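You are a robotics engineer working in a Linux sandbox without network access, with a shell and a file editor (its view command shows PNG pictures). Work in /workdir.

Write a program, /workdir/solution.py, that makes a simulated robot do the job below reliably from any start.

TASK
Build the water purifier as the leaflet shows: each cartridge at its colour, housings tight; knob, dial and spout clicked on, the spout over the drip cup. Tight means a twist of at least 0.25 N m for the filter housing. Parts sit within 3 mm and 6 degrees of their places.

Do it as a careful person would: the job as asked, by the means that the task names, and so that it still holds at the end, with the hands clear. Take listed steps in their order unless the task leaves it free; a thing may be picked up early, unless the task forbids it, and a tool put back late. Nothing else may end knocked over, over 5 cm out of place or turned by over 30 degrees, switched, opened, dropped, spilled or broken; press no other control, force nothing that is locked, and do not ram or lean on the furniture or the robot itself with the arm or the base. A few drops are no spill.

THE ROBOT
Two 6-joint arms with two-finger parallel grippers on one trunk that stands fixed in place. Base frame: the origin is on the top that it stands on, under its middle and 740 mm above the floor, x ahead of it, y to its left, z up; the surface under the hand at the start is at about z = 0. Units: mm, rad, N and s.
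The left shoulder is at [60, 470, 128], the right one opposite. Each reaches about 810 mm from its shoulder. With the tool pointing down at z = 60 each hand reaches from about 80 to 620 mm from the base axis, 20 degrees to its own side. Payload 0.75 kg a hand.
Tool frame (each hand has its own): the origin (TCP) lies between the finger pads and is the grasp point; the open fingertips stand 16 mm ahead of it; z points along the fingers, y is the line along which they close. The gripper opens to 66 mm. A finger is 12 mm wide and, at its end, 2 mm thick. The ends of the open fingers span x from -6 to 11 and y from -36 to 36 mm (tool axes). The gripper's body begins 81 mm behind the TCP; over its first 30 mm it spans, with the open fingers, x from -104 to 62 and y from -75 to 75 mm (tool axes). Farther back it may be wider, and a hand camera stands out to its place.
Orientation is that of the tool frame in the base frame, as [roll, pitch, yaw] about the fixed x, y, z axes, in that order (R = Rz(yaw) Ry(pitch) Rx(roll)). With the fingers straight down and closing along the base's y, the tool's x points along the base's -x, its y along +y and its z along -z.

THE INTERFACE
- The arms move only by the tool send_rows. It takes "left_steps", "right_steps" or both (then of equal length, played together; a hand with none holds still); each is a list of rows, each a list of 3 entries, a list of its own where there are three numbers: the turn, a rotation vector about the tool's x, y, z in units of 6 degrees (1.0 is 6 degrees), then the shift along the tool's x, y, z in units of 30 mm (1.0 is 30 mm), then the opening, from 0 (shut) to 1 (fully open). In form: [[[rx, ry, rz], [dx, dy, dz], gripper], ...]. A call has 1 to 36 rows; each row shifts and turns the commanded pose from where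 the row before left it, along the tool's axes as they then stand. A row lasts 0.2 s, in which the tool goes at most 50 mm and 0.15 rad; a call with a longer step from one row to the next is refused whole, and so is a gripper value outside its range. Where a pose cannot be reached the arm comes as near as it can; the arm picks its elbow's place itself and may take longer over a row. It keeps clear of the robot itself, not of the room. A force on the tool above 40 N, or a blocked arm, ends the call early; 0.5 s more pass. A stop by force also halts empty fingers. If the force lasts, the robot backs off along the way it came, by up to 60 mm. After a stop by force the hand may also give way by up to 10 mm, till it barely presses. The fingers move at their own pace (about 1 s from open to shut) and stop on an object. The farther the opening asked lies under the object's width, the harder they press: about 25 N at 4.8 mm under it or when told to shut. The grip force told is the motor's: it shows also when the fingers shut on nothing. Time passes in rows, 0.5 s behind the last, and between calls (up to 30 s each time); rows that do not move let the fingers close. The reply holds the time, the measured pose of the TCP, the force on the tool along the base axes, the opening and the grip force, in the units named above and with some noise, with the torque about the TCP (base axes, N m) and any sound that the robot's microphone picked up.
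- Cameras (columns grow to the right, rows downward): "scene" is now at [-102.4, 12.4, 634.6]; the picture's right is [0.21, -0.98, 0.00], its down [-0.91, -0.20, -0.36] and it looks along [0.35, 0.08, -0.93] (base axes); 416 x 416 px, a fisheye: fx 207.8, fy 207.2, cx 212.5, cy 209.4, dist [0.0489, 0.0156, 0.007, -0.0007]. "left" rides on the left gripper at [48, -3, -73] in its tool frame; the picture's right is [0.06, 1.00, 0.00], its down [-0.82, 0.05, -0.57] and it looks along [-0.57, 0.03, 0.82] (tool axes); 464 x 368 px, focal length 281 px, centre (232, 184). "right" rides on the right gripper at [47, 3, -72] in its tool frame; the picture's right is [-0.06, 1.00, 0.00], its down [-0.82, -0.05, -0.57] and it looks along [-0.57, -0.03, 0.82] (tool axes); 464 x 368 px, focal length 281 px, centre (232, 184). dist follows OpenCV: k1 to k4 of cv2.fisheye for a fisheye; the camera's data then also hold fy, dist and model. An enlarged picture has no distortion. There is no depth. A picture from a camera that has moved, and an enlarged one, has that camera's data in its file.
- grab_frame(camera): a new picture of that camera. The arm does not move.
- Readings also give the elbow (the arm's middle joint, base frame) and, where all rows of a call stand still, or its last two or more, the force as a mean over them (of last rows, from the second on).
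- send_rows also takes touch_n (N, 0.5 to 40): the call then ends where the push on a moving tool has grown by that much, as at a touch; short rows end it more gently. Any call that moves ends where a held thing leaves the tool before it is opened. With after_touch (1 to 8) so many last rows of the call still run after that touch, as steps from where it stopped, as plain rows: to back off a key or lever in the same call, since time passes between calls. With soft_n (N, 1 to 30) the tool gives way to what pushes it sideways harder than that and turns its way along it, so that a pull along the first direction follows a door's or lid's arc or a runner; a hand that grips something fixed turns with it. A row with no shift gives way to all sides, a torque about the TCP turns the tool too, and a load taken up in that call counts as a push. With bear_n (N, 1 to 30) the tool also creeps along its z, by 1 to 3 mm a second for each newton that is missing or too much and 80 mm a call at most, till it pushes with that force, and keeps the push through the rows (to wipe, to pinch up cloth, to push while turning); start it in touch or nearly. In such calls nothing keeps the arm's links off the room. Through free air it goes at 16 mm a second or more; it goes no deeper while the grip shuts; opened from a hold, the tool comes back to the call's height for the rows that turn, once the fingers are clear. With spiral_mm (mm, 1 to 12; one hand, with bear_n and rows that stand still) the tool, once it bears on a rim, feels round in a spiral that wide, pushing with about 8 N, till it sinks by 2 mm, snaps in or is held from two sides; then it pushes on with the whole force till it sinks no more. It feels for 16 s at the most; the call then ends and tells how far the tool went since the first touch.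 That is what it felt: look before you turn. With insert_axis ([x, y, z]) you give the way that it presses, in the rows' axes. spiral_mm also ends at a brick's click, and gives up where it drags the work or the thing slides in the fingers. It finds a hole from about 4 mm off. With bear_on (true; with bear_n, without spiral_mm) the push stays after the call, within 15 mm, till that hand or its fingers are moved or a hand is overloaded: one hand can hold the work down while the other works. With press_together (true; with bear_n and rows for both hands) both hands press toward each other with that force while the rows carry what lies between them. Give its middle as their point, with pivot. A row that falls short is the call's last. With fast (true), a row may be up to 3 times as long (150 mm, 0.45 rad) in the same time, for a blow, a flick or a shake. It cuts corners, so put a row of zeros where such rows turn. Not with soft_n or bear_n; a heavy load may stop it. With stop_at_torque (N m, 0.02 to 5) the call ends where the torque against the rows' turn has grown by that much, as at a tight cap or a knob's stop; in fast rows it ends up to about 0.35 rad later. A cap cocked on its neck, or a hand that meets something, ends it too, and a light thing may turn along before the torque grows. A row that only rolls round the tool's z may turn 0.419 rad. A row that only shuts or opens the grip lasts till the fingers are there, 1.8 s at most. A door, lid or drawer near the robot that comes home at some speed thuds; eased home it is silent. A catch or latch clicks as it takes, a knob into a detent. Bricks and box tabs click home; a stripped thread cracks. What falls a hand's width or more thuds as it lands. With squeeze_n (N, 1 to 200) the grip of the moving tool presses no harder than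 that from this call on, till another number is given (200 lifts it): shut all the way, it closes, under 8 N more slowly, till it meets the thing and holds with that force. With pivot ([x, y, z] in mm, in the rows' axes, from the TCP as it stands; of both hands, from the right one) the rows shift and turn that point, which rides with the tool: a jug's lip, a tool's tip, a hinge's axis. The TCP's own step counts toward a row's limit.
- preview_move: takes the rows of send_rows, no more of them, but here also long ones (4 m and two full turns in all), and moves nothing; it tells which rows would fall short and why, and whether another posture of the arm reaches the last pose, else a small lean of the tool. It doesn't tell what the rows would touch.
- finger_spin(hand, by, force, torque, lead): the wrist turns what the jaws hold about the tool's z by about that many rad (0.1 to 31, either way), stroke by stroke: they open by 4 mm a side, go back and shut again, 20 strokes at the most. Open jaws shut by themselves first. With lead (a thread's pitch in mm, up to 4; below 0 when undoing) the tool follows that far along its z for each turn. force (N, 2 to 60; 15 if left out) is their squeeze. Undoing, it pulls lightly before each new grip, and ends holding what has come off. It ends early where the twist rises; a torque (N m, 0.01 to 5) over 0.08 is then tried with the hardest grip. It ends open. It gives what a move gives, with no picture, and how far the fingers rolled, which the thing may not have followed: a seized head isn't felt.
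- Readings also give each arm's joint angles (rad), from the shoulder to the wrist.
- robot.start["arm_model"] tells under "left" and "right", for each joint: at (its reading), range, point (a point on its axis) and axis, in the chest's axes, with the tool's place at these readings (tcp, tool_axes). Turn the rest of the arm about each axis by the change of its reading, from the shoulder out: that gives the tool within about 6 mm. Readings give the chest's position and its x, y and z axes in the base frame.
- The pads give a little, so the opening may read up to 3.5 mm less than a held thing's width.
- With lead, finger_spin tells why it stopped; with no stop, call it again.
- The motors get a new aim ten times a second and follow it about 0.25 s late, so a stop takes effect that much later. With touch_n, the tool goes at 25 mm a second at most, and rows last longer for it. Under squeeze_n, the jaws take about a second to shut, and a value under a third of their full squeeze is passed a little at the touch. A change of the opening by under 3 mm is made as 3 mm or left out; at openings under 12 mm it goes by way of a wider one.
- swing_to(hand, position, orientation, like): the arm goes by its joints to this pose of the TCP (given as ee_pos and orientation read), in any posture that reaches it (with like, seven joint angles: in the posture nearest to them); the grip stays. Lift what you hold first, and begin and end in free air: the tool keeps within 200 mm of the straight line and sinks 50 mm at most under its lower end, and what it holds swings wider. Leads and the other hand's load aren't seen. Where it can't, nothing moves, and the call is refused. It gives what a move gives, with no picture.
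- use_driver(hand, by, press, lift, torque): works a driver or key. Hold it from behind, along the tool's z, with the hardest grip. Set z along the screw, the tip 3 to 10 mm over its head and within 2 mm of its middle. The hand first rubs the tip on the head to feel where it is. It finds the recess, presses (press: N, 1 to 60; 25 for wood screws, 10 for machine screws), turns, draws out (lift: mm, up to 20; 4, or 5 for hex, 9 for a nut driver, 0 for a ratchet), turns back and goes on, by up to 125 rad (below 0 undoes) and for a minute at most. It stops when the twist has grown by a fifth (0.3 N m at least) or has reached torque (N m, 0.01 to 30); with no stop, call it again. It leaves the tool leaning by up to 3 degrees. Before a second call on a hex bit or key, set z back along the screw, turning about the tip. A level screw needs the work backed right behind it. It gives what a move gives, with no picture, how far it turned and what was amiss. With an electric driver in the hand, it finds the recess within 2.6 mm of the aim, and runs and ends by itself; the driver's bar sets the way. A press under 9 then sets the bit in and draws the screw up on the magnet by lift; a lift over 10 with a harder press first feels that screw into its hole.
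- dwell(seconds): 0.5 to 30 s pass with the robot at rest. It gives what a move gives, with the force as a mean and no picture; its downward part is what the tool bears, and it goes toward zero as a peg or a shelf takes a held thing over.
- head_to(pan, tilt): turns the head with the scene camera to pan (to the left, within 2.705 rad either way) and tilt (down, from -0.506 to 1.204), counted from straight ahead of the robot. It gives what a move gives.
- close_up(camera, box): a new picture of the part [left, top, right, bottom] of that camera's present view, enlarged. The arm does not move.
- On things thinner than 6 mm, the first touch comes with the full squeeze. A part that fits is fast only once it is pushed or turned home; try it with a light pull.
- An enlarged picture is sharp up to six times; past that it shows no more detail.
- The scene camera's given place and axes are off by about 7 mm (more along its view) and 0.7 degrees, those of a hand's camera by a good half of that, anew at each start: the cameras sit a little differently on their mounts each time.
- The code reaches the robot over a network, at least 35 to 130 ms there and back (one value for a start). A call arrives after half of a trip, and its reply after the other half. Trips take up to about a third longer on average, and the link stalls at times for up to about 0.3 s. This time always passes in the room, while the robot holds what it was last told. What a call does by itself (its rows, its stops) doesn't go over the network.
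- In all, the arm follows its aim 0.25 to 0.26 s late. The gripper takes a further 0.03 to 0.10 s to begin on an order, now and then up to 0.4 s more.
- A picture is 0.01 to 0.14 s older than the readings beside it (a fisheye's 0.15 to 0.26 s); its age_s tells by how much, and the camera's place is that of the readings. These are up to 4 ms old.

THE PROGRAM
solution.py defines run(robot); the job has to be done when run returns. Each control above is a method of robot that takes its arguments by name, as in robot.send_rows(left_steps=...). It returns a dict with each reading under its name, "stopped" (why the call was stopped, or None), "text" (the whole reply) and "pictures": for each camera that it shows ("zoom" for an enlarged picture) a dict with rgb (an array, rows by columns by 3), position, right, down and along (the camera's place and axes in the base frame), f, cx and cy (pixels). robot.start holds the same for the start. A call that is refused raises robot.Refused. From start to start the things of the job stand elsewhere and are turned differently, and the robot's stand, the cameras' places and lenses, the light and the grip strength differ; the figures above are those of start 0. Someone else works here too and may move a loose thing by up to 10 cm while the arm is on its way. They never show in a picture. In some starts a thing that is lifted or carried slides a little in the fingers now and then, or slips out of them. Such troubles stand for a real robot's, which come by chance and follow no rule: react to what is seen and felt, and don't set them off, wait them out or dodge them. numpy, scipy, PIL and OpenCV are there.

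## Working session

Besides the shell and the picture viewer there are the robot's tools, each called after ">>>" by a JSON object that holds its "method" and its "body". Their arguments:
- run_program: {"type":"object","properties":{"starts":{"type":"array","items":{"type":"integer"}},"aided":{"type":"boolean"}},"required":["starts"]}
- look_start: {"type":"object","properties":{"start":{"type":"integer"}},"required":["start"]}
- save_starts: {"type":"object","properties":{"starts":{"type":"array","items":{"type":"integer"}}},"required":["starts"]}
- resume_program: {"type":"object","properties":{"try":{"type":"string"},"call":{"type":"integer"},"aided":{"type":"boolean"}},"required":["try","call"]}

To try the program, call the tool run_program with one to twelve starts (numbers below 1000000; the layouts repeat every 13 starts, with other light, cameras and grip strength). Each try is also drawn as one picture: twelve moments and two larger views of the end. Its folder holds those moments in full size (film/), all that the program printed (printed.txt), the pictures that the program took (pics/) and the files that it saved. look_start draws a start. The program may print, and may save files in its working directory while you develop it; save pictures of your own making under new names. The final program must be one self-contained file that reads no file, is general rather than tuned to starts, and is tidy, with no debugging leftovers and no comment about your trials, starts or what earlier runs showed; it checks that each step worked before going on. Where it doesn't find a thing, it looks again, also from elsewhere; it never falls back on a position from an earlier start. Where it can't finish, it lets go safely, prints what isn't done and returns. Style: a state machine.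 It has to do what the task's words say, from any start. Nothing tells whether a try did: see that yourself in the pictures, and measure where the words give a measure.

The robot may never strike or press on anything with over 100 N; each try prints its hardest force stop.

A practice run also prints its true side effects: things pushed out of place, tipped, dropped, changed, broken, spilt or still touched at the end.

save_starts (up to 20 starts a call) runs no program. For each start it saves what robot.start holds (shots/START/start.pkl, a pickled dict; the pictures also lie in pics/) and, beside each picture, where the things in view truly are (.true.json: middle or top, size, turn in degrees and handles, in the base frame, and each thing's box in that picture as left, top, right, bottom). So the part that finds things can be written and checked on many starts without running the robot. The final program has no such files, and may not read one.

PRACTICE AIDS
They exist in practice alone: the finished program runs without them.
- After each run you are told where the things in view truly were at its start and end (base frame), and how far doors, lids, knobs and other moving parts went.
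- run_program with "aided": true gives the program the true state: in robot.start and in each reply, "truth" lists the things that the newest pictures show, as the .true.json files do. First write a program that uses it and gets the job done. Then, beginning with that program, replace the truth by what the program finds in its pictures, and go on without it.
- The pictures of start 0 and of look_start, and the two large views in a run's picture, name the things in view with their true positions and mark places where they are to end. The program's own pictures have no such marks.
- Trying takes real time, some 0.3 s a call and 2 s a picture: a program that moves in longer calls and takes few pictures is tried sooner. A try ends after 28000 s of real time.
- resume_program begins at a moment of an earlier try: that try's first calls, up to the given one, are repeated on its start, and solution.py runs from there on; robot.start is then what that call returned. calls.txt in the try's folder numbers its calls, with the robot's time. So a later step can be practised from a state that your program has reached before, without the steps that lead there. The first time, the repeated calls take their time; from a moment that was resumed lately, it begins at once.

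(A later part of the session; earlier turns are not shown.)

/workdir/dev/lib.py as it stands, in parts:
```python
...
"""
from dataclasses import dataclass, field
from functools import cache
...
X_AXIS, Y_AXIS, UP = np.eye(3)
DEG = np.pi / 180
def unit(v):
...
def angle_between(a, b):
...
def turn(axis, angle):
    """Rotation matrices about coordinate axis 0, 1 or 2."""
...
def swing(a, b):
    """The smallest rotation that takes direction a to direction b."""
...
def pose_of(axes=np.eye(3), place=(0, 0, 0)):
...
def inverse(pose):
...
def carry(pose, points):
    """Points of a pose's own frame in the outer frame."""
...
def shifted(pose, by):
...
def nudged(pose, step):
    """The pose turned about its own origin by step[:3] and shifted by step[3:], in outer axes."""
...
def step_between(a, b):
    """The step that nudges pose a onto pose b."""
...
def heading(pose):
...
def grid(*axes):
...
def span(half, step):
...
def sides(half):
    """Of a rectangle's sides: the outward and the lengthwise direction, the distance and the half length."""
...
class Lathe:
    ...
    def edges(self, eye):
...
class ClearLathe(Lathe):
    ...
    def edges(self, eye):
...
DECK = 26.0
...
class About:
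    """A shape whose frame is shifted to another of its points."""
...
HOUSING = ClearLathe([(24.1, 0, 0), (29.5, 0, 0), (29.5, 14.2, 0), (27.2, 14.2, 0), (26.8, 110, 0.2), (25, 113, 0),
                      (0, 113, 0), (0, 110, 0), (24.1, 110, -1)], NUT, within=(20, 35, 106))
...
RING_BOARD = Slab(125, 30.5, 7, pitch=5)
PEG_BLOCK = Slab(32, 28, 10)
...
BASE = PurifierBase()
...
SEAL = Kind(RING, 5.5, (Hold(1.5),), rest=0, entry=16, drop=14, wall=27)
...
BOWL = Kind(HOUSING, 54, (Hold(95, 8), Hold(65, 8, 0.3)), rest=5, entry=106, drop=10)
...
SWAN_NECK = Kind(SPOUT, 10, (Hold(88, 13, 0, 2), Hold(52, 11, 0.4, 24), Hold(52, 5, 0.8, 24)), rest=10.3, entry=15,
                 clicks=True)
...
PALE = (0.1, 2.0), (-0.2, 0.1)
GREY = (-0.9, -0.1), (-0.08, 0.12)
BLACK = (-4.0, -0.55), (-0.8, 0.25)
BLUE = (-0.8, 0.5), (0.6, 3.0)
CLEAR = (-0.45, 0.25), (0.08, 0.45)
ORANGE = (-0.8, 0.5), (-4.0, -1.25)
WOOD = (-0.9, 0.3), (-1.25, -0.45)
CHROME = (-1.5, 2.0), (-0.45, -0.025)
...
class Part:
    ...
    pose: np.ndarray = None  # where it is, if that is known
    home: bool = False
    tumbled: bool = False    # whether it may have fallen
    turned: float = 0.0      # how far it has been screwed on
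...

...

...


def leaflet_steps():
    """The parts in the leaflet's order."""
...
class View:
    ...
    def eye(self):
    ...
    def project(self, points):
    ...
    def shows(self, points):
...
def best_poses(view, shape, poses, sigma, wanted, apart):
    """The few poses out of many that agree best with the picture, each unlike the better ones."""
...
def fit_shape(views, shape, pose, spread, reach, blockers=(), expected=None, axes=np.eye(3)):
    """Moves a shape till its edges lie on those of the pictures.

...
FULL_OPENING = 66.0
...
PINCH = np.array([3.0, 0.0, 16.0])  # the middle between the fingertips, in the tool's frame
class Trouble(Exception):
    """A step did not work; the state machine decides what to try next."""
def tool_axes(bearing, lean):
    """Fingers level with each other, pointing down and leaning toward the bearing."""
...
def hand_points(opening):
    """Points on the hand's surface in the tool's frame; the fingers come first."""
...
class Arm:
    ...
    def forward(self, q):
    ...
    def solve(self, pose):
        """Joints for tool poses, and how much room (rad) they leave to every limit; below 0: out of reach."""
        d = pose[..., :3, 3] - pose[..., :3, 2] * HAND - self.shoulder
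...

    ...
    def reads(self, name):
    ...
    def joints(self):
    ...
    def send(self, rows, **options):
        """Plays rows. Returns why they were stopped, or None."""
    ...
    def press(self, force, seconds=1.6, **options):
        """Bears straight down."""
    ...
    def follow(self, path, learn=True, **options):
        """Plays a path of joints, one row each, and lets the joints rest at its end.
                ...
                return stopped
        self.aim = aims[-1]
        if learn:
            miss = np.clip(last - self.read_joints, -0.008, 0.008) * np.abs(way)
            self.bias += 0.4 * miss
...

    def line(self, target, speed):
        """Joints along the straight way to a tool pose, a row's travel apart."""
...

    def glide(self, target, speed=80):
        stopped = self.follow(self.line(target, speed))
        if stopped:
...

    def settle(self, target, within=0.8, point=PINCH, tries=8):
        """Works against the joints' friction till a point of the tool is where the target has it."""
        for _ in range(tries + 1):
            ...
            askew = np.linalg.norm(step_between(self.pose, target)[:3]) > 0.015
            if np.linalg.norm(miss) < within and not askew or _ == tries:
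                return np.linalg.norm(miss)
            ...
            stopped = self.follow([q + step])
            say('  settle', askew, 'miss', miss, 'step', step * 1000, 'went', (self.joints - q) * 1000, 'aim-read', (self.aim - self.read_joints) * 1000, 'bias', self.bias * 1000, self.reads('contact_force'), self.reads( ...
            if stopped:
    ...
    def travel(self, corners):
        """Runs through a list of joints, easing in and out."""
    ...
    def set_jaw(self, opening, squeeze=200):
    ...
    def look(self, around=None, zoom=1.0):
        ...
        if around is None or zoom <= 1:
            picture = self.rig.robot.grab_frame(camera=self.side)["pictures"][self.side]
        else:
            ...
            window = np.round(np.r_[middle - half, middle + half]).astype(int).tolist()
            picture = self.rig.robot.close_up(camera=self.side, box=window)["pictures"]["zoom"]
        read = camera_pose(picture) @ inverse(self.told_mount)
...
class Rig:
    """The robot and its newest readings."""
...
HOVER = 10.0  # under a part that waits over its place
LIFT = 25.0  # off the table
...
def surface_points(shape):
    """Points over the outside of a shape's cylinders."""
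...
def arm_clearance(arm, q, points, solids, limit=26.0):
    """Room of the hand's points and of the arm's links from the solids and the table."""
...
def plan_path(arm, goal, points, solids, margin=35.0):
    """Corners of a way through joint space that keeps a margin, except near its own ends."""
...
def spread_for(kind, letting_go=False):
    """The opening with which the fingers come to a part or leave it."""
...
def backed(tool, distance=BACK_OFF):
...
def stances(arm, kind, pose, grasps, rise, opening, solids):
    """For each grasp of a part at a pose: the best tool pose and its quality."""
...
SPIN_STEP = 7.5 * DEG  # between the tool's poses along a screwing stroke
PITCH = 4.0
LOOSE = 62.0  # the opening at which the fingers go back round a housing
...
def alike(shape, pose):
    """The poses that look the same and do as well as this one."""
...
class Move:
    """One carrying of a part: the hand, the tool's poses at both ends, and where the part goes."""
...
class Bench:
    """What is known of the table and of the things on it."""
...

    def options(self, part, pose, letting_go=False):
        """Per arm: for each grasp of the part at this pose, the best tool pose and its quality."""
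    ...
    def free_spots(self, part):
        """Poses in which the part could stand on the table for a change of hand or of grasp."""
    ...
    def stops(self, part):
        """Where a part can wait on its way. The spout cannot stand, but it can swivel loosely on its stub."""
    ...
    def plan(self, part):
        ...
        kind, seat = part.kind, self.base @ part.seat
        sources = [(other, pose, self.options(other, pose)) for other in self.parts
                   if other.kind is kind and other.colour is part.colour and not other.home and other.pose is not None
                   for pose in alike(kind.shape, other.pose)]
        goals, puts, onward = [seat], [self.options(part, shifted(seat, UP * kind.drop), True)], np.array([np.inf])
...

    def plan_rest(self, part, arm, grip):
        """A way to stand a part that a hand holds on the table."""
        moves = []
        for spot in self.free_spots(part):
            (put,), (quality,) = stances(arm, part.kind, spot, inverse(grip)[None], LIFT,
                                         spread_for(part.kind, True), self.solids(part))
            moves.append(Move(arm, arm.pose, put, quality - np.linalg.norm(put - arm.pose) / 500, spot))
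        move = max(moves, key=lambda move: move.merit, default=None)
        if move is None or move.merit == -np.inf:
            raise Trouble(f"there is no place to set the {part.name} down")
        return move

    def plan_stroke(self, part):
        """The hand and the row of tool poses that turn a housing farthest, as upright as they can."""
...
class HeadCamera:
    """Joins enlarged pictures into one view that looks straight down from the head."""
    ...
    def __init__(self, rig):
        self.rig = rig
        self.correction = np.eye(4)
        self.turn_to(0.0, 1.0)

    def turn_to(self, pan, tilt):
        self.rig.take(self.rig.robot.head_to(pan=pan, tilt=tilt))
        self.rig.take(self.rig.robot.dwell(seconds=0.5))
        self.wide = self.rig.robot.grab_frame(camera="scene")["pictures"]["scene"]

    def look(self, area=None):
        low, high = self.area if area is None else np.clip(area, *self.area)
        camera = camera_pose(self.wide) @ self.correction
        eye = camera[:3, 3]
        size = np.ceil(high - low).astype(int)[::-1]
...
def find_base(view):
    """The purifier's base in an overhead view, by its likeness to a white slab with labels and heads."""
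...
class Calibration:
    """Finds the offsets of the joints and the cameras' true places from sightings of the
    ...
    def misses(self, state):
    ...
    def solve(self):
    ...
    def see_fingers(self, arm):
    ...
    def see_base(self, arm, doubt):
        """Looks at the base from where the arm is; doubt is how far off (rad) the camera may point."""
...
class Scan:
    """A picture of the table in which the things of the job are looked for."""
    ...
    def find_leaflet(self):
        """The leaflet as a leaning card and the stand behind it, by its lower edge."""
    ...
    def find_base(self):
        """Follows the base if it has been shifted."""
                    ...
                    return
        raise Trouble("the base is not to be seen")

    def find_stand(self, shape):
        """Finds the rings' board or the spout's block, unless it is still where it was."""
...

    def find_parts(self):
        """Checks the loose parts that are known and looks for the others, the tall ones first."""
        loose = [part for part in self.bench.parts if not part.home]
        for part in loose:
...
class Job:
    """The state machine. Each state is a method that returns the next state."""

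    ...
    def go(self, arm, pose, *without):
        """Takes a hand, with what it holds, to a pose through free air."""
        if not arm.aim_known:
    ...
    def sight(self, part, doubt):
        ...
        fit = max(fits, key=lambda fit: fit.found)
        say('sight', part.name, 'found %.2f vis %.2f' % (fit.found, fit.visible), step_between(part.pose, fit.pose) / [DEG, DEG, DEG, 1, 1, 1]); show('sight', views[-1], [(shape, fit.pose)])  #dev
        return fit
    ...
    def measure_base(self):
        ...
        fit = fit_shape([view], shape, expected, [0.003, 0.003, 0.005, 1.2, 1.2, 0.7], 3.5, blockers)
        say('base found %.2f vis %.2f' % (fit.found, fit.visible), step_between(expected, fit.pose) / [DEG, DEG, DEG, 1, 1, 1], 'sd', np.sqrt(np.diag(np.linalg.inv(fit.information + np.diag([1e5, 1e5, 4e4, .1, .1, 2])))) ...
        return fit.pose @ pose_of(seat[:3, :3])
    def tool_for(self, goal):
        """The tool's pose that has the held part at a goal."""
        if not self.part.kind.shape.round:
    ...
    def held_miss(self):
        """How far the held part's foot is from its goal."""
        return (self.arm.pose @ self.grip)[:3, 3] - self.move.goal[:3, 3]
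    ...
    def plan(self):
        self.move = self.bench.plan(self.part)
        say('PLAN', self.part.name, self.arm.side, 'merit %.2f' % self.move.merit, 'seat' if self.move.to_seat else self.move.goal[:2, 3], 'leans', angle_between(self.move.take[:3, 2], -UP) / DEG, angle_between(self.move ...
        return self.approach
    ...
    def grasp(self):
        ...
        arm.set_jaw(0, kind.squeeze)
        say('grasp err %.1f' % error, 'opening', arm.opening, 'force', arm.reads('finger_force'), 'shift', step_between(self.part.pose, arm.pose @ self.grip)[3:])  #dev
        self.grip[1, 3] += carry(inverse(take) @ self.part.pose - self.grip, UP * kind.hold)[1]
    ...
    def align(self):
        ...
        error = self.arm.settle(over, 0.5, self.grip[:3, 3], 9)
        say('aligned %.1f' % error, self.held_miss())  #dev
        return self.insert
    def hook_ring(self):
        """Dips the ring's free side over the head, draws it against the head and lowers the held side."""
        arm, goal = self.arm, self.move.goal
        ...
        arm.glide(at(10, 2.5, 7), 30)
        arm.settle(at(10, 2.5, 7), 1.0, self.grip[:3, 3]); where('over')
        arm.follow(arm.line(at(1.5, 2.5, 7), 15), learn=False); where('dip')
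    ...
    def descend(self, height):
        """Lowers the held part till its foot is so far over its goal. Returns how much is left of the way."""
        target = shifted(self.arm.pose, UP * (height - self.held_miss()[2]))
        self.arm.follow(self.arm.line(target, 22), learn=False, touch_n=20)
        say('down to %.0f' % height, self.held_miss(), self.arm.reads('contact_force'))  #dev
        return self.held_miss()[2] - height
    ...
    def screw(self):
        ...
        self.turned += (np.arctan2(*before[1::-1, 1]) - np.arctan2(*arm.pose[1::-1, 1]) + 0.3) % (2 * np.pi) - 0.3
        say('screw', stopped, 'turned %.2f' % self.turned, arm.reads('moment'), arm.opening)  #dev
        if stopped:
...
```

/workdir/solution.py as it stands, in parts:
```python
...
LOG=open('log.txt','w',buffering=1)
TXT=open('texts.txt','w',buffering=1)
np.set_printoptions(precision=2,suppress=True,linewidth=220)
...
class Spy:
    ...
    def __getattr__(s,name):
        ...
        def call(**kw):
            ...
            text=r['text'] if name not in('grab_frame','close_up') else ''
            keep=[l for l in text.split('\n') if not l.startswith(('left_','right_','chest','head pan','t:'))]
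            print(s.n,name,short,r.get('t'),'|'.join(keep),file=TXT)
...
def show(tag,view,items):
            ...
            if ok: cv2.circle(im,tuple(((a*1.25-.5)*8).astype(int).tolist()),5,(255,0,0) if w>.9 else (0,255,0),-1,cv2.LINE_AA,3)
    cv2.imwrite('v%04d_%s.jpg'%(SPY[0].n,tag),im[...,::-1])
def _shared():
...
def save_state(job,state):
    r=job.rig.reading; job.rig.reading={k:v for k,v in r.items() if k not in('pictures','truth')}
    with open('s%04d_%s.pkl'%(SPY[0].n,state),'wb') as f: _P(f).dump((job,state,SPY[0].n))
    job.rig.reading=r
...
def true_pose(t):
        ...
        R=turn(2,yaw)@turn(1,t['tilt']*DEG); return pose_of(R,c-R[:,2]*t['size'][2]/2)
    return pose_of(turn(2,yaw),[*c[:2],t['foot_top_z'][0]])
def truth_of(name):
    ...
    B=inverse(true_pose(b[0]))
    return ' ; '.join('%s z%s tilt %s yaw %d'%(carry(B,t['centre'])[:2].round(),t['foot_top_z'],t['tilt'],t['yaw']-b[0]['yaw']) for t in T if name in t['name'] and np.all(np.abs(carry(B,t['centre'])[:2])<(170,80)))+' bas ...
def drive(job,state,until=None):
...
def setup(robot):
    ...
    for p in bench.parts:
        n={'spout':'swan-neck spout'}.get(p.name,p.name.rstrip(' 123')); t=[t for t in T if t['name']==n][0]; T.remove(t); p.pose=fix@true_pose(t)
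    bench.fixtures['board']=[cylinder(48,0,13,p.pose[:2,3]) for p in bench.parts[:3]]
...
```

```bash
cd /workdir/dev; cp src/80_job.py src_v1/80_job_exp.py; cat > src/80_job.py <<'EOF'
# ----------------------------------------------------------------- the job

MOST_TRIES = 7
THREAD = 2 * np.pi * BOWL.drop / PITCH  # how far a housing turns till it meets its ring
TWIST = 0.55  # N m at the wrist, which leaves the housing's share well over what is asked
HEAD_POSES = ((0.0, 1.0), (0.35, 0.85), (-0.35, 1.15))
# The hands' views of the base for the calibration: lean, roll, distance and place along the base.
CALIBRATION_VIEWS = ((0.2, 0, 260, 0), (0.1, 1.3, 210, -50), (0.1, -1.3, 210, 50), (-0.55, 2.6, 220, 0),
                     (-0.55, -2.6, 220, 0), (0.45, 0, 240, 0), (-0.2, 0, 260, 0))


class Job:
    """The state machine. Each state is a method that returns the next state."""

    def __init__(self, robot):
        self.rig = Rig(robot)
        self.head = HeadCamera(self.rig)
        self.calibration = self.bench = None
        self.part = self.move = self.stroke = None
        self.grip = None  # the held part's pose in the tool's frame
        self.goal = None  # where it is to go, as the hand's camera has it
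        self.false_starts = 0

    @property
    def arm(self):
        return self.move.arm

    @property
    def kind(self):
        return self.part.kind

    @property
    def entry(self):
        return self.bench.entry(self.part, self.move.goal)

    # moving about

    def go(self, arm, pose):
        """Takes a hand, with what it holds, to a pose through free air."""
        if not arm.aim_known:
            arm.rest()
        points, solids = hand_points(arm.opening), self.bench.solids() if self.bench else []
        if self.grip is not None and arm is self.arm:
            points = np.vstack([points, carry(self.grip, surface_points(self.kind.shape))])
            solids = self.bench.solids(self.part)
        arm.travel(plan_path(arm, arm.solve(pose)[0], points, solids))

    def park(self, but=None):
        """Takes the hands out of each other's way and out of the head camera's view."""
        for arm in self.rig.arms:
            rest = pose_of(tool_axes(0, 0), arm.told_shoulder + (230, -30 * arm.sign, 170))
            if arm is not but and np.linalg.norm(step_between(arm.pose, rest)[3:]) > 40:
                self.go(arm, rest)

    def aim_camera(self, arm, target, lean, roll, distance):
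        """Points a hand's camera at a target, if the arm can do that with room to spare."""
        bearing = np.arctan2(*(target - arm.shoulder)[1::-1])
        axes = turn(2, bearing) @ turn(1, -0.15 * np.arange(5)) @ tool_axes(roll, lean)
        poses = pose_of(axes, target - axes @ carry(arm.mount, unit(np.array([0, -0.2, 1])) * distance))
        q, room = arm.solve(poses)
        able = (room > 0.05) & (arm_clearance(arm, q, hand_points(FULL_OPENING), self.bench.solids(), 60) > 55)
        if able.any():
            self.go(arm, poses[able.argmax()])
        return able.any()

    def tool_for(self, goal):
        """The tool's pose that has the held part at a goal."""
        if not self.kind.shape.round:
            return goal @ inverse(self.grip)
        axes = self.move.put[:3, :3]
        axes = swing(axes @ self.grip[:3, 2], goal[:3, 2]) @ axes
        return pose_of(axes, goal[:3, 3] - axes @ self.grip[:3, 3])

    def descend(self, height):
        """Lowers the held part till its foot is so far over its goal. Returns how much is left of the way."""
        for _ in range(2):
            target = shifted(self.arm.pose, UP * (height - self.held_miss()[2]))
            self.arm.follow(self.arm.line(target, 22), learn=False, touch_n=20)
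            self.check_hold()
            say('down to %.0f' % height, self.held_miss(), self.arm.reads('contact_force'))  #dev
            if self.held_miss()[2] - height < 1.5 or self.arm.reads("contact_force")[2] > 8:
                break
        return self.held_miss()[2] - height

    def along_stroke(self, angles, turned):
        """Joints at angles of the screwing stroke, for a housing that has been turned on so far."""
        steps = np.asarray(angles) / SPIN_STEP
        before = np.clip(steps.astype(int), 0, len(self.stroke) - 2)
        sunk = -UP * np.minimum(np.broadcast_to(turned, steps.shape), THREAD)[:, None] * PITCH / (2 * np.pi)
        a, b = (self.arm.solve(shifted(self.stroke[before + i], sunk))[0] for i in (0, 1))
        return a + (b - a) * (steps - before)[:, None]

    # looking and feeling

    def holds(self):
        return -4 < self.arm.opening - self.kind.width < 2.5

    def check_hold(self):
        if not self.holds():
            raise Trouble(f"the {self.part.name} is not in the fingers")

    def held_miss(self):
        """How far the held part's foot is from its goal."""
        return (self.arm.pose @ self.grip)[:3, 3] - self.goal[:3, 3]

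    def lay_out(self, view):
        """Starts the picture of the table afresh."""
        self.bench = Bench(self.rig.arms, self.calibration.base)
        scan = Scan(view, self.bench)
        scan.find_base()
        self.bench.fixtures += scan.find_leaflet()
        scan.find_loose_things()

    def close_look(self, pose):
        """A wide and an enlarged picture of the part by the working hand."""
        middle = carry(pose, self.kind.shape.centre)
        away = np.linalg.norm(middle - carry(self.arm.pose, self.arm.mount[:3, 3]))
        zoom = min(0.95 * away / self.kind.shape.size, 4)
        return [self.arm.look()] + ([self.arm.look(middle, zoom)] if zoom > 1.3 else [])

    def sight(self, pose, doubt, heights, tilt):
        """Fits the part within so many mm of a pose, near one of the heights over it, and tilted by about so much."""
        shape, views = self.kind.shape, self.close_look(pose)
        turns = [0.0] if shape.round and abs(pose[2, 2]) > 0.9 else span(0.15, 0.03)
        about = pose_of(place=carry(pose, shape.centre))
        guesses = nudged(about, grid([0], [0], turns, span(doubt, 1.5), span(doubt, 1.5), heights))
        fits = [fit_shape(views, shape, guess, [tilt, tilt, 0.03, 4, 4, 2], 2.5, self.bench.solids(self.part))
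                for guess in best_poses(views[0], shape, guesses @ inverse(about) @ pose, 1.5, 4, 2.5)]
        fit = max(fits, key=lambda fit: fit.found)
        say('sight', self.part.name, 'found %.2f vis %.2f' % (fit.found, fit.visible), step_between(pose, fit.pose) / [DEG, DEG, DEG, 1, 1, 1], 'truth', versus(self, fit.pose)); show('sight', views[-1], [(shape, fit.pose)])  #dev
        return fit

    def measure_grip(self):
        """Finds how the part sits in the fingers. Returns whether it has slid far."""
        tool, pinch = self.arm.pose, pose_of(place=carry(inverse(self.grip), PINCH))
        views, shape = self.close_look(tool @ self.grip), About(self.kind.shape, pinch[:3, 3])
        slides = grid([0], span(0.4, 0.05), [0], span(9, 1.5), [0], span(12, 1.5))
        guesses = best_poses(views[0], shape, tool @ nudged(self.grip @ pinch, slides), 1.5, 2, 4)
        sway = 0.05 if self.kind.wall else 0.015
        fits = [fit_shape(views, shape, guess, [sway, 0.04, sway, 2, 0.7, 2], 3, axes=tool[:3, :3])
                for guess in [tool @ self.grip @ pinch] + guesses]
        fit = max(fits, key=lambda fit: fit.found + 0.1 * (fit is fits[0]))
        slide = step_between(self.grip @ pinch, inverse(tool) @ fit.pose)
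        say('grip', np.array([f.found for f in fits]), 'vis %.2f' % fit.visible, slide / [DEG, DEG, DEG, 1, 1, 1], 'opening', self.arm.opening, 'truth', versus(self, fit.pose @ inverse(pinch)), 'before', versus(self, tool @ self.grip)); show('grip', views[-1], [(shape, fit.pose)])  #dev
        if fit.found < 0.4:
            return False
        self.grip = inverse(tool) @ fit.pose @ inverse(pinch)
        return np.linalg.norm(slide[:3]) > 0.15 or np.linalg.norm(slide[3:]) > 7

    def measure_goal(self):
        """Where the goal on the base is, by the hand that holds the part over it."""
        view, seat = self.arm.look(), pose_of(place=self.part.seat[:3, 3])
        self.part.pose = self.arm.pose @ self.grip
        blockers = [solid for part in self.bench.parts if part.home or part is self.part and self.kind is not BOWL
                    for solid in part.solids]
        expected = self.bench.base @ seat
        fit = fit_shape([view], About(BASE, seat[:3, 3]), expected, [0.003, 0.003, 0.005, 1.2, 1.2, 0.7], 3.5, blockers)
        say('base found %.2f vis %.2f' % (fit.found, fit.visible), step_between(expected, fit.pose) / [DEG, DEG, DEG, 1, 1, 1], 'sd', np.sqrt(np.diag(np.linalg.inv(fit.information + np.diag([1e5, 1e5, 4e4, .7, .7, 2]))))[3:]); show('base', view, [(About(BASE, seat[:3, 3]), fit.pose)])  #dev
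        if fit.found < 0.25 and fit.visible > 0.1:
            raise Trouble("the base is not where it was")
        return fit.pose @ inverse(expected) @ self.move.goal

    # states: getting ready

    def orient(self):
        """Finds the base and what stands around it."""
        self.park()
        self.head.turn_to(*HEAD_POSES[self.false_starts % len(HEAD_POSES)])
        view = self.head.look()
        fit = find_base(view)
        say('base', fit.pose[:3, 3], heading(fit.pose) / DEG, fit.found, fit.visible)  #dev
        if fit.found < 0.5:
            raise Trouble("the base is not to be seen")
        self.calibration = Calibration(self.rig.arms, self.head, view, fit)
        self.lay_out(view)
        return self.calibrate

    def calibrate(self):
        """Lets each hand look at its fingers, and at the base from several sides."""
        calibration = self.calibration
        for arm in self.rig.arms:
            fingers_seen, seen = calibration.see_fingers(arm), 0
            calibration.solve()
            for lean, roll, distance, along in CALIBRATION_VIEWS:
                if self.aim_camera(arm, carry(calibration.base, (along, 0, DECK)), lean, roll, distance):
                    fingers_seen = fingers_seen or calibration.see_fingers(arm)
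                    seen += calibration.see_base(arm, (0.16, 0.08, 0.05)[min(seen, 2)])
                    say(arm.side, fingers_seen, seen, arm.offsets * 100, step_between(arm.told_mount, arm.mount) * [100, 100, 100, 1, 1, 1], calibration.base[:2, 3], heading(calibration.base) / DEG)  #dev
            self.park()
            if seen < 4 or not fingers_seen:
                raise Trouble(f"the {arm.side} hand has not seen enough to be calibrated")
        say('misses', np.linalg.norm(calibration.misses(calibration.state)[39:].reshape(-1, 6), axis=1))  #dev
        self.lay_out(self.head.look())
        if self.bench.base is not calibration.base:
            raise Trouble("the base has been shifted during the calibration")
        return self.choose

    # states: fetching a part

    def choose(self):
        """Goes on to the leaflet's next step."""
        self.part = next((part for part in self.bench.parts if not part.done), None)
        if self.part is None:
            return self.finish
        return self.seize if self.part.home else self.survey

    def survey(self):
        """Looks over the table, where things may have been moved."""
        self.park()
        self.head.turn_to(*HEAD_POSES[self.part.tries // 2 % len(HEAD_POSES)])
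        scan = Scan(self.head.look(), self.bench)
        scan.find_base()
        scan.find_loose_things()
        show_bench(scan)  #dev
        return self.plan if self.bench.supply(self.part) else self.search

    def search(self):
        """Looks for a missing part with the hands' cameras."""
        self.part.tumbled = True
        for arm in self.rig.arms:
            for x, y in ((280, 80), (480, 100), (450, 340), (260, 300), (330, 520), (120, 220)):
                if self.aim_camera(arm, np.array([x, y * arm.sign, 0]), -0.35, 0.0, 340):
                    Scan(arm.look(), self.bench).find_part(self.part)
                    if self.part.pose is not None:
                        return self.plan
            self.park()
        raise Trouble(f"the {self.part.name} is not to be seen")

    def plan(self):
        self.move = self.bench.plan(self.part)
        say('PLAN', self.part.name, self.arm.side, 'merit %.2f' % self.move.merit, 'seat' if self.move.final else (self.move.goal[:2, 3], heading(self.move.goal) / DEG), 'leans %.0f %.0f' % (angle_between(self.move.take[:3, 2], -UP) / DEG, angle_between(self.move.put[:3, 2], -UP) / DEG), 'from', self.part.pose[:3, 3], 'truth', versus(self, self.part.pose))  #dev
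        return self.approach

    def approach(self):
        self.park(but=self.arm)
        self.arm.set_jaw(spread_for(self.kind))
        self.go(self.arm, backed(self.move.take))
        return self.locate

    def locate(self):
        """Looks at the part from close by."""
        part = self.part
        fit = self.sight(part.pose, 18, span(2, 2), 0.006 if abs(part.pose[2, 2]) > 0.999 else 0.02)
        if fit.found < 0.45:
            part.pose = None
            raise Trouble(f"the {part.name} is not where it was")
        shift = np.linalg.norm(fit.pose[:3, 3] - part.pose[:3, 3])
        self.move.take, part.pose, part.tumbled = fit.pose @ inverse(part.pose) @ self.move.take, fit.pose, False
        if shift > 14:
            raise Trouble(f"the {part.name} has been shifted")
        return self.grasp

    def grasp(self):
        arm, take = self.arm, self.move.take
        arm.glide(backed(take, 38))
        arm.settle(backed(take, 38), 2.5)
        arm.glide(take, 25, touch_n=25)
        error = arm.settle(take, 1.0)
        miss = step_between(np.eye(4), inverse(arm.pose) @ take) * (0, 1, 0, 1, 0, 1)
        self.grip = nudged(np.eye(4), miss) @ inverse(take) @ self.part.pose
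        arm.set_jaw(0)
        say('grasp err %.1f' % error, 'opening', arm.opening, 'force', arm.reads('finger_force'), 'shift', step_between(self.part.pose, arm.pose @ self.grip)[3:])  #dev
        self.check_hold()
        return self.lift

    def lift(self):
        rise = max(self.bench.entry(self.part, self.part.pose) + HOVER, LIFT)
        self.arm.glide(shifted(self.arm.pose, UP * rise), 40)
        self.check_hold()
        self.measure_grip()
        return self.bring

    # states: putting it on

    def bring(self):
        """Carries the part over its goal, or over a free spot if the grip will not do for the goal."""
        if not self.bench.adapt(self.move, self.part, self.grip):
            self.move = self.bench.plan_rest(self.part, self.arm, self.grip)
        self.go(self.arm, shifted(self.tool_for(self.move.goal), UP * max(self.entry + HOVER, LIFT)))
        return self.align

    def align(self):
        self.check_hold()
        if self.measure_grip():
            raise Trouble(f"the {self.part.name} has slid in the fingers")
        self.goal = self.measure_goal() if self.entry else self.move.goal
        if not self.entry:
            return self.set_down
        if self.kind is SEAL:
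            return self.hook_ring
        over = shifted(self.tool_for(self.goal), UP * (self.entry + 4))
        self.arm.glide(over, 30)
        error = self.arm.settle(over, 0.6, self.grip[:3, 3], 9)
        say('aligned %.1f' % error, self.held_miss())  #dev
        return self.insert

    def set_down(self):
        self.arm.glide(shifted(self.tool_for(self.goal), 8 * UP), 40)
        self.descend(-1.5)
        return self.release

    def hook_ring(self):
        """Dips the ring's free side over the head, draws it against the head and lowers the held side."""
        arm, tool = self.arm, self.tool_for(self.goal)
        side = unit((carry(tool, PINCH) - self.goal[:3, 3]) * (1, 1, 0))
        wall = pose_of(place=self.goal[:3, 3] + side * SEAL.wall)

        def at(height, beyond, tilt):
            step = np.r_[np.cross(side, UP) * tilt * DEG, UP * (SEAL.entry + height) - side * beyond]
            return nudged(wall, step) @ inverse(wall) @ tool

        arm.glide(at(10, 2.5, 7), 30)
        arm.settle(at(10, 2.5, 7), 1.0, self.grip[:3, 3])
        for pose, speed in ((at(1.5, 2.5, 7), 15), (at(1.5, -2, 7), 10), (at(-3.5, -1, 3), 10)):
            arm.follow(arm.line(pose, speed), learn=False)
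            say('hook', step_between(pose, arm.pose)[3:], arm.reads('contact_force'))  #dev
            self.check_hold()
        return self.release

    def insert(self):
        """Lowers the part onto its place, and feels for the way where it stands on something."""
        kind, self.rig.sounds = self.kind, []
        lowest = 4 if kind.clicks else kind.drop - 1.5
        for height in sorted({max(self.entry - 7, lowest), lowest}, reverse=True):
            if self.descend(height) > 3.5:
                stopped = self.arm.press(8, 0.6, spiral_mm=5)
                say('spiral', stopped, self.held_miss(), self.arm.reads('contact_force'))  #dev
                self.check_hold()
                if self.held_miss()[2] - height > 4.5:
                    raise Trouble(f"the {self.part.name} does not go on")
        return self.click if kind.clicks and self.move.final else self.release

    def click(self):
        for force in (25, 30):
            if "snap" not in self.rig.sounds:
                stopped = self.arm.press(force)
                say('press', force, stopped, self.held_miss(), self.arm.reads('contact_force'), self.rig.sounds)  #dev
        if "snap" not in self.rig.sounds:
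            raise Trouble(f"the {self.part.name} has not clicked on")
        return self.release

    def release(self):
        self.arm.set_jaw(spread_for(self.kind, letting_go=True))
        self.part.pose, self.grip = shifted(self.goal, UP * (self.kind is BOWL and self.move.final) * BOWL.drop), None
        self.arm.glide(backed(self.arm.pose), 60)
        return self.inspect

    def inspect(self):
        """Looks whether the part has stayed where it was put."""
        part = self.part
        fit = self.sight(part.pose, 6, np.arange(-2, min(self.entry, 16) + 3, 2), 0.03)
        miss, tilt = fit.pose[:3, 3] - part.pose[:3, 3], angle_between(fit.pose[:3, 2], part.pose[:3, 2])
        clicked = self.kind.clicks and self.move.final
        if fit.found < 0.35 and not clicked:
            part.pose, part.tumbled = None, True
            raise Trouble(f"the {part.name} has not stayed where it was put")
        if not self.move.final:
            part.pose = fit.pose
            return self.survey
        if not clicked and (np.linalg.norm(miss) > 4 or tilt > 6 * DEG):
            part.pose = fit.pose
            raise Trouble(f"the {part.name} does not sit right")
        part.pose = shifted(self.bench.base @ part.seat, UP * (self.kind is BOWL) * BOWL.drop)
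        part.home, part.done, part.turned = True, self.kind is not BOWL, 0.0
        return self.choose

    # states: screwing a housing tight

    def seize(self):
        """Brings a hand round the top of a housing that stands on its thread."""
        arm, self.stroke = self.bench.plan_stroke(self.part)
        first = arm.forward(self.stroke_start(arm))
        say('stroke', arm.side, len(self.stroke), first[:3, 3], angle_between(first[:3, 2], -UP) / DEG)  #dev
        self.park(but=arm)
        arm.set_jaw(FULL_OPENING)
        self.go(arm, self.over_housing(first))
        arm.settle(self.over_housing(first), 2)
        arm.glide(first, 25, touch_n=25)
        arm.settle(first, 1.5)
        return self.screw

    def stroke_start(self, arm):
        self.move = Move(arm, self.stroke[0], self.stroke[-1], 0.0)
        return self.along_stroke([0.0], self.part.turned)[0]

    def over_housing(self, tool):
        return shifted(tool, UP * (self.part.pose[2, 3] + HOUSING.height + 32 - tool[2, 3]))

    def screw(self):
        """One stroke of the wrist; slowly where the end of the thread is near."""
        arm, part = self.arm, self.part
        arm.set_jaw(0)
        self.check_hold()
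        sweep, pace = (len(self.stroke) - 1) * SPIN_STEP, 0.03
        if part.turned < THREAD - 1.9:
            sweep, pace = min(sweep, THREAD - 1.5 - part.turned), 0.14
        angles = np.linspace(0, sweep, int(sweep / pace) + 2)[1:]
        before = arm.pose
        stopped = arm.follow(self.along_stroke(angles, part.turned + angles), learn=False, stop_at_torque=0.15)
        tight = stopped and self.twist()
        swept = (np.arctan2(*before[1::-1, 1]) - np.arctan2(*arm.pose[1::-1, 1]) + 0.3) % (2 * np.pi) - 0.3
        part.turned += swept
        say('screw', stopped, 'turned %.2f' % part.turned, arm.reads('moment'), arm.opening)  #dev
        arm.set_jaw(FULL_OPENING if tight else LOOSE)
        if stopped:
            arm.rest()
        if tight:
            return self.leave_housing
        if part.turned > 2 * THREAD:
            part.home = False
            raise Trouble(f"the {part.name} does not take the thread")
        arm.follow(self.along_stroke(np.linspace(swept, 0, int(abs(swept) / SPIN_STEP) + 2), part.turned))
        return self.screw

    def twist(self):
        """Turns on in small steps. Returns whether the housing holds against the twist."""
        for step in range(8):
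            about = -UP @ self.arm.pose[:3, :3] * 0.02 / (6 * DEG)
            self.arm.send([[about.tolist(), [0, 0, 0], 0.0]] + [[[0, 0, 0], [0, 0, 0], 0.0]] * 3)
            twist = self.arm.reads("moment")[2]
            say('twist', self.arm.reads('moment'), self.arm.joints[5])  #dev
            if twist > TWIST or step > 1 and twist < 0.3:
                break
        return twist > TWIST

    def leave_housing(self):
        part = self.part
        self.arm.glide(self.over_housing(self.arm.pose), 60)
        if part.turned < THREAD - 1.2:
            raise Trouble(f"the {part.name} binds before the end of its thread")
        part.pose, part.done = self.bench.base @ part.seat, True
        return self.choose

    # states: when something has gone wrong

    def recover(self, trouble):
        """The state to go on with after a trouble."""
        print(f"setback: {trouble}")
        if self.part is None:
            self.false_starts += 1
            return self.orient if self.false_starts < MOST_TRIES else self.give_up
        self.part.tries += 1
        if self.part.tries > MOST_TRIES:
            return self.give_up
        return self.withdraw if self.grip is not None and self.holds() else self.retreat

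    def rise_clear(self):
        """Lifts the held part off whatever it is on."""
        pose = self.arm.pose @ self.grip
        self.arm.rest()
        self.arm.glide(shifted(self.arm.pose, UP * (self.bench.entry(self.part, pose) + HOVER)), 30)

    def withdraw(self):
        """Takes the part away, checks the base and the grip, and tries again or takes a new grip."""
        self.rise_clear()
        self.park()
        self.check_hold()
        self.measure_grip()
        before, on_base = self.bench.base, self.entry
        Scan(self.head.look(), self.bench).find_base()
        if self.part.tries % 3 == 0 and self.kind is not SWAN_NECK:
            self.move = self.bench.plan_rest(self.part, self.arm, self.grip)
        elif on_base:
            self.move.goal = self.bench.base @ inverse(before) @ self.move.goal
        return self.bring

    def retreat(self):
        """Opens the empty hand and takes it back."""
        if self.grip is not None:
            self.part.pose, self.part.tumbled, self.grip = None, True, None
        if self.move is not None:
            arm, self.move = self.arm, None
            arm.set_jaw(max(arm.opening, FULL_OPENING if self.part.home else spread_for(self.kind, letting_go=True)))
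            arm.rest()
            ways = np.array([backed(arm.pose, 75 if self.part.home else 45), shifted(arm.pose, 45 * UP)])
            able = arm.solve(ways)[1] > -0.1
            if able.any() and arm.pose[2, 3] < 180:
                arm.glide(ways[able.argmax()], 40)
        return self.choose

    def give_up(self):
        """Sets down what is held and takes the hands away."""
        try:
            if self.grip is not None and self.holds():
                self.rise_clear()
                self.move = self.bench.plan_rest(self.part, self.arm, self.grip)
                self.goal = self.move.goal
                self.go(self.arm, shifted(self.tool_for(self.goal), UP * LIFT))
                self.set_down()
        except (Trouble, self.rig.robot.Refused) as trouble:
            print(f"setback: {trouble}")
        with suppress(Trouble, self.rig.robot.Refused):
            self.retreat()
        return self.finish

    def finish(self):
        """Takes the hands clear and tells what is left."""
        with suppress(Trouble, self.rig.robot.Refused):
            self.park()
        left = [part.name for part in (self.bench.parts if self.bench else leaflet_steps()) if not part.done]
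        print("not done: " + ", ".join(left) if left else "the purifier is built")


def run(robot):
    job = Job(robot)
    state = job.orient
    while state:
        try:
            state = state()
        except (Trouble, robot.Refused) as trouble:
            state = job.recover(trouble)
EOF
python3 - <<'EOF'
import re
def sub(f,a,b,n=1):
    s=open(f).read(); assert a in s,(f,a); open(f,'w').write(s.replace(a,b,n))
sub('src/10_geometry.py','from dataclasses import','from contextlib import suppress\nfrom dataclasses import')
sub('src/20_shapes.py','''    home: bool = False
''','''    home: bool = False       # whether it is on its seat
    done: bool = False       # whether it is also fast there
''')
sub('src/40_arm.py','''    def glide(self, target, speed=80):
        stopped = self.follow(self.line(target, speed))''','''    def glide(self, target, speed=80, **options):
        stopped = self.follow(self.line(target, speed), **options)''')
sub('src/40_arm.py','''            if np.linalg.norm(miss) < within and not askew or _ == tries:''','''            if np.linalg.norm(miss * (1, 1, upright)) < within and not askew or _ == tries:''')
sub('src/40_arm.py','''def settle(self, target, within=0.8, point=PINCH, tries=8):
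        """Works against the joints' friction till a point of the tool is where the target has it."""''','''def settle(self, target, within, point=PINCH, upright=1.0, tries=8):
        """Works against the joints' friction till a point of the tool is where the target has it.
        upright tells how much a miss in height counts."""''')
s=open('src/40_arm.py').read(); s=re.sub(r"            say\('  settle'.*#dev\n","",s); 
s=s.replace('''        self.aim = aims[-1]
''','''        self.aim = aims[-1]
        note(self, last, way)  #dev
''')
open('src/40_arm.py','w').write(s)
sub('src/80_job.py','self.arm.settle(over, 0.6, self.grip[:3, 3], 9)','self.arm.settle(over, 0.6, self.grip[:3, 3], upright=0.25)')
sub('src/80_job.py','arm.settle(at(10, 2.5, 7), 1.0, self.grip[:3, 3])','arm.settle(at(10, 2.5, 7), 1.0, self.grip[:3, 3], upright=0.4)')
sub('src/60_survey.py','''        self.correction = np.eye(4)
        self.turn_to(0.0, 1.0)

    def turn_to(self, pan, tilt):
        self.rig.take(self.rig.robot.head_to(pan=pan, tilt=tilt))
        self.rig.take(self.rig.robot.dwell(seconds=0.5))
        self.wide = self.rig.robot.grab_frame(camera="scene")["pictures"]["scene"]

    def look(self, area=None):
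        low, high = self.area if area is None else np.clip(area, *self.area)
''','''        self.correction = np.eye(4)
        self.angles = self.wide = None

    def turn_to(self, pan, tilt):
        if (pan, tilt) != self.angles:
            self.rig.take(self.rig.robot.head_to(pan=pan, tilt=tilt))
            self.rig.take(self.rig.robot.dwell(seconds=0.5))
            self.angles, self.wide = (pan, tilt), self.rig.robot.grab_frame(camera="scene")["pictures"]["scene"]

    def look(self):
        low, high = self.area
''')
sub('src/65_scan.py','''    def find_parts(self):
        """Checks the loose parts that are known and looks for the others, the tall ones first."""
''','''    def find_loose_things(self):
        """Checks the stands and the loose parts that are known, and looks for the others, the tall ones first."""
        for shape in (RING_BOARD, PEG_BLOCK):
            self.find_stand(shape)
''')
sub('src/55_bench.py','''    def options(self''','''    def supply(self, part):
        """The loose parts whose places are known and that would do for this one."""
        return [other for other in self.parts if other.kind is part.kind and other.colour is part.colour
                and not other.home and other.pose is not None]

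    def options(self''')
sub('src/55_bench.py','''        sources = [(other, pose, self.options(other, pose)) for other in self.parts
                   if other.kind is kind and other.colour is part.colour and not other.home and other.pose is not None
                   for pose in alike(kind.shape, other.pose)]''','''        sources = [(other, pose, self.options(other, pose))
                   for other in self.supply(part) for pose in alike(kind.shape, other.pose)]''')
sub('src/55_bench.py','''    def plan_rest(self, part, arm, grip):
        """A way to stand a part that a hand holds on the table."""
        moves = []
        for spot in self.free_spots(part):
            (put,), (quality,) = stances(arm, part.kind, spot, inverse(grip)[None], LIFT,
                                         spread_for(part.kind, True), self.solids(part))
            moves.append(Move(arm, arm.pose, put, quality - np.linalg.norm(put - arm.pose) / 500, spot))
        move = max(moves, key=lambda move: move.merit, default=None)
        if move is None or move.merit == -np.inf:
            raise Trouble(f"there is no place to set the {part.name} down")
        return move
''','''    def adapt(self, move, part, grip):
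        """Fits the end of a move to how the part sits in the fingers. Returns whether that can be done."""
        pose = shifted(move.goal, UP * part.kind.drop * move.final)
        (put,), (move.merit,) = stances(move.arm, part.kind, pose, inverse(grip)[None],
                                        max(self.entry(part, pose) + HOVER, LIFT),
                                        spread_for(part.kind, letting_go=True), self.solids(part))
        if move.merit > -np.inf:
            move.put = put
        return move.merit > -np.inf or angle_between(move.put[:3, :3] @ grip[:3, 2], pose[:3, 2]) < 5 * DEG

    def plan_rest(self, part, arm, grip):
        """A way to stand a part that a hand holds on the table."""
        moves = [Move(arm, arm.pose, arm.pose, 0.0, spot) for spot in self.stops(part)]
        moves = [move for move in moves if self.adapt(move, part, grip) and move.merit > -np.inf]
        if not moves:
            raise Trouble(f"there is no place to set the {part.name} down")
        return max(moves, key=lambda move: move.merit - np.linalg.norm(move.put[:3, 3] - arm.pose[:3, 3]) / 500)
''')
EOF
cat > t_spy.py <<'EOF'
import pickle, time, sys, os, io, traceback
LOG=open('log.txt','w',buffering=1)
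TXT=open('texts.txt','w',buffering=1)
SAG=open('sag.txt','w',buffering=1)
np.set_printoptions(precision=2,suppress=True,linewidth=220)
def say(*a):
    print(*a,file=LOG); print('#',*a,file=TXT)
def note(arm,last,way):
    print(arm.side,arm.jaw,*np.round(np.r_[arm.aim,arm.read_joints,last,way,arm.bias,arm.play,arm.reads('contact_force')],5),file=SAG)
class Spy:
    def __init__(s,robot,n=0): s.r=robot; s.n=n; s.start=robot.start; s.Refused=robot.Refused; s.truth=robot.start.get('truth'); s.known={}
    def __getattr__(s,name):
        fn=getattr(s.r,name)
        def call(**kw):
            try: r=fn(**kw)
            except s.Refused as e:
                say('REFUSED',name,e); raise
            s.n+=1
            if r.get('truth'):
                s.truth=r['truth']
                for t in s.truth:
                    if 'base' in t['name']: s.known['base']=t
            short={k:(len(v) if k.endswith('steps') else np.round(v,2).tolist() if isinstance(v,(list,float)) else v) for k,v in kw.items()}
            text=r['text'] if name not in('grab_frame','close_up') else ''
            keep=[l for l in text.split('\n') if not l.startswith(('left_','right_','chest','head pan','t:'))]
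            print(s.n,name,short,r.get('t'),'|'.join(keep),file=TXT)
            if r.get('stopped') or 'heard:' in text or 'out of reach' in text: print('   !',s.n,r.get('stopped'),[l[:150] for l in keep if 'heard' in l or 'out of reach' in l],file=LOG)
            return r
        return call
SPY=[None]
def show(tag,view,items,scale=1.25):
    im=cv2.resize((255*(np.clip(view.rgb,0,255)/255)**.8).astype('u1'),None,fx=scale,fy=scale,interpolation=cv2.INTER_CUBIC)
    for shape,pose in items:
        e=shape.edges(carry(inverse(pose),view.eye)); P=carry(pose,e[:,:3]); u=view.project(P)[0]
        for a,w,ok in zip(u,e[:,9],view.shows(P)):
            if ok: cv2.circle(im,tuple(((a*scale-.5)*8).astype(int).tolist()),5,(255,0,0) if w>.9 else (0,255,0),-1,cv2.LINE_AA,3)
    cv2.imwrite('v%04d_%s.jpg'%(SPY[0].n,tag),im[...,::-1])
    with open('w%04d_%s.pkl'%(SPY[0].n,tag),'wb') as f: pickle.dump((cv2.imencode('.png',view.rgb.clip(0,255).astype('u1'))[1],view.f,view.centre,view.pose,np.packbits(view.free>.5),SPY[0].truth),f)
def show_bench(scan):
    b=scan.bench
    show('bench',scan.view,[(BASE,b.base)]+list(b.stands.items())+[(p.kind.shape,p.pose) for p in b.parts if p.pose is not None and not p.home],1.0)
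    bad=[(p.name,None if p.pose is None else versus(None,p.pose,p,b)) for p in b.parts if not p.home and (p.pose is None or SPY[0].truth and np.linalg.norm(versus(None,p.pose,p,b)[:3])>10)]
    if bad: say('BENCH off',bad)
def _shared():
    d={k:v for k,v in globals().items() if isinstance(v,(Kind,Lathe,SwanNeck,Slab,PurifierBase))}
    d.update({k:globals()[k] for k in 'WHITE PALE GREY BLACK BLUE CLEAR ORANGE WOOD CHROME'.split()}); return d
class _P(pickle.Pickler):
    def persistent_id(s,o):
        if isinstance(o,Spy): return 'robot'
        if isinstance(o,View): return 'view'
        if isinstance(o,(Kind,Lathe,SwanNeck,Slab,PurifierBase,tuple)):
            for k,v in s.shared.items():
                if v is o: return k
        if isinstance(o,type) and globals().get(o.__name__) is o and o.__module__==Job.__module__: return o.__name__
class _U(pickle.Unpickler):
    def persistent_load(s,k): return SPY[0] if k=='robot' else None if k=='view' else globals()[k]
def save_state(job,state):
    r=job.rig.reading; job.rig.reading={k:v for k,v in r.items() if k not in('pictures','truth')}
    with open('s%04d_%s.pkl'%(SPY[0].n,state),'wb') as f: p=_P(f); p.shared=_shared(); p.dump((job,state,SPY[0].n))
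    job.rig.reading=r
def load_state(robot,path):
    SPY[0]=Spy(robot); job,state,n=_U(open(path,'rb')).load(); SPY[0].n=n; job.rig.take(robot.start); return job,state
def true_pose(t):
    c=np.array(t['centre'],float); yaw=t['yaw']*DEG
    if 'swan' in t['name']:
        R=turn(2,yaw-np.pi/2)@turn(1,t['tilt']*DEG); return pose_of(R,c-R@[31,0,62.5])
    if t['tilt']>45:
        R=turn(2,yaw)@turn(1,t['tilt']*DEG); return pose_of(R,c-R[:,2]*t['size'][2]/2)
    return pose_of(turn(2,yaw),[*c[:2],t['foot_top_z'][0]])
def true_name(part): return {'spout':'swan-neck spout'}.get(part.name,part.name.rstrip(' 123'))
def versus(job,pose,part=None,bench=None):
    """own estimate of the middle minus the true one (in the calibrated frame), own tilt, true tilt"""
    part=part or job.part; bench=bench or job.bench
    T=[t for t in SPY[0].truth or [] if t['name']==true_name(part)]
    if not T or 'base' not in SPY[0].known: return np.full(5,np.nan)
    fix=bench.base@inverse(true_pose(SPY[0].known['base']))
    mine=carry(pose,[31,0,62.5] if part.kind is SWAN_NECK else part.kind.shape.centre)
    t=min(T,key=lambda t:np.linalg.norm(carry(fix,t['centre'])-mine))
    return np.r_[mine-carry(fix,t['centre']),angle_between(pose[:3,2],UP)/DEG,t['tilt']].round(1)
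def truth_of(name):
    T=SPY[0].truth or []; b=SPY[0].known.get('base')
    if not b: return ''
    B=inverse(true_pose(b))
    return ' ; '.join('%s z%s tilt %s yaw %d'%(carry(B,t['centre'])[:2].round(),t['foot_top_z'],t['tilt'],t['yaw']-b['yaw']) for t in T if name==t['name'] and np.all(np.abs(carry(B,t['centre'])[:2])<(170,80)))+' base %s %s'%(b['centre'],b['yaw'])
def drive(job,state,until=None):
    state=getattr(job,state); t0=time.time()
    while state:
        name=state.__name__
        if name not in('choose','screw','release'): save_state(job,name)
        if until and until(job,name): return
        if os.path.exists('/workdir/dev/STOP'): return
        say('--',SPY[0].n,name,round(job.rig.reading['t']),'real',round(time.time()-t0))
        part=job.part
        try: state=state()
        except (Trouble,SPY[0].Refused) as e:
            say('TROUBLE',name,e); state=job.recover(e)
        except Exception:
            say('CRASH',traceback.format_exc()); raise
        if name in('inspect','leave_housing'): say('TRUTH',part.name,truth_of(true_name(part)))
def run(robot):
    SPY[0]=Spy(robot); drive(Job(SPY[0]),'orient')
EOF
sed -i "s/def show(\*a): pass\\\\n/def show(*a): pass\\\\ndef note(*a): pass\\\\ndef versus(*a): pass\\\\ndef show_bench(*a): pass\\\\n/" build.py; cat build.py; python3 build.py t_spy.py; python3 -m pyflakes /workdir/solution.py 2>&1 | head; python3 -c "import ast;ast.parse(open('/workdir/solution.py').read())"; grep -n "find_parts\|find_stand" *.py | grep -v lib.py
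```

```text
import glob,sys,re
src=''.join(open(f).read() for f in sorted(glob.glob('/workdir/dev/src/*.py')))
open('/workdir/dev/lib.py','w').write(src+'\ndef say(*a): print(*a)\ndef show(*a): pass\ndef note(*a): pass\ndef versus(*a): pass\ndef show_bench(*a): pass\n')
if sys.argv[1:]==['final']:
    src=''.join(l for l in src.splitlines(True) if not l.rstrip().endswith('#dev'))
    open('/workdir/solution.py','w').write(src.rstrip()+'\n')
elif len(sys.argv)>1:
    open('/workdir/solution.py','w').write(src.rstrip()+'\n'+''.join('\n\n'+open(f).read() for f in sys.argv[1:]))
python3.13: No module named pyflakes
d1.py:9:    bench.fixtures+=sc.find_leaflet(); sc.find_base(); sc.find_stand(RING_BOARD); sc.find_stand(PEG_BLOCK); t1=time.time(); sc.find_parts(); t2=time.time()
```

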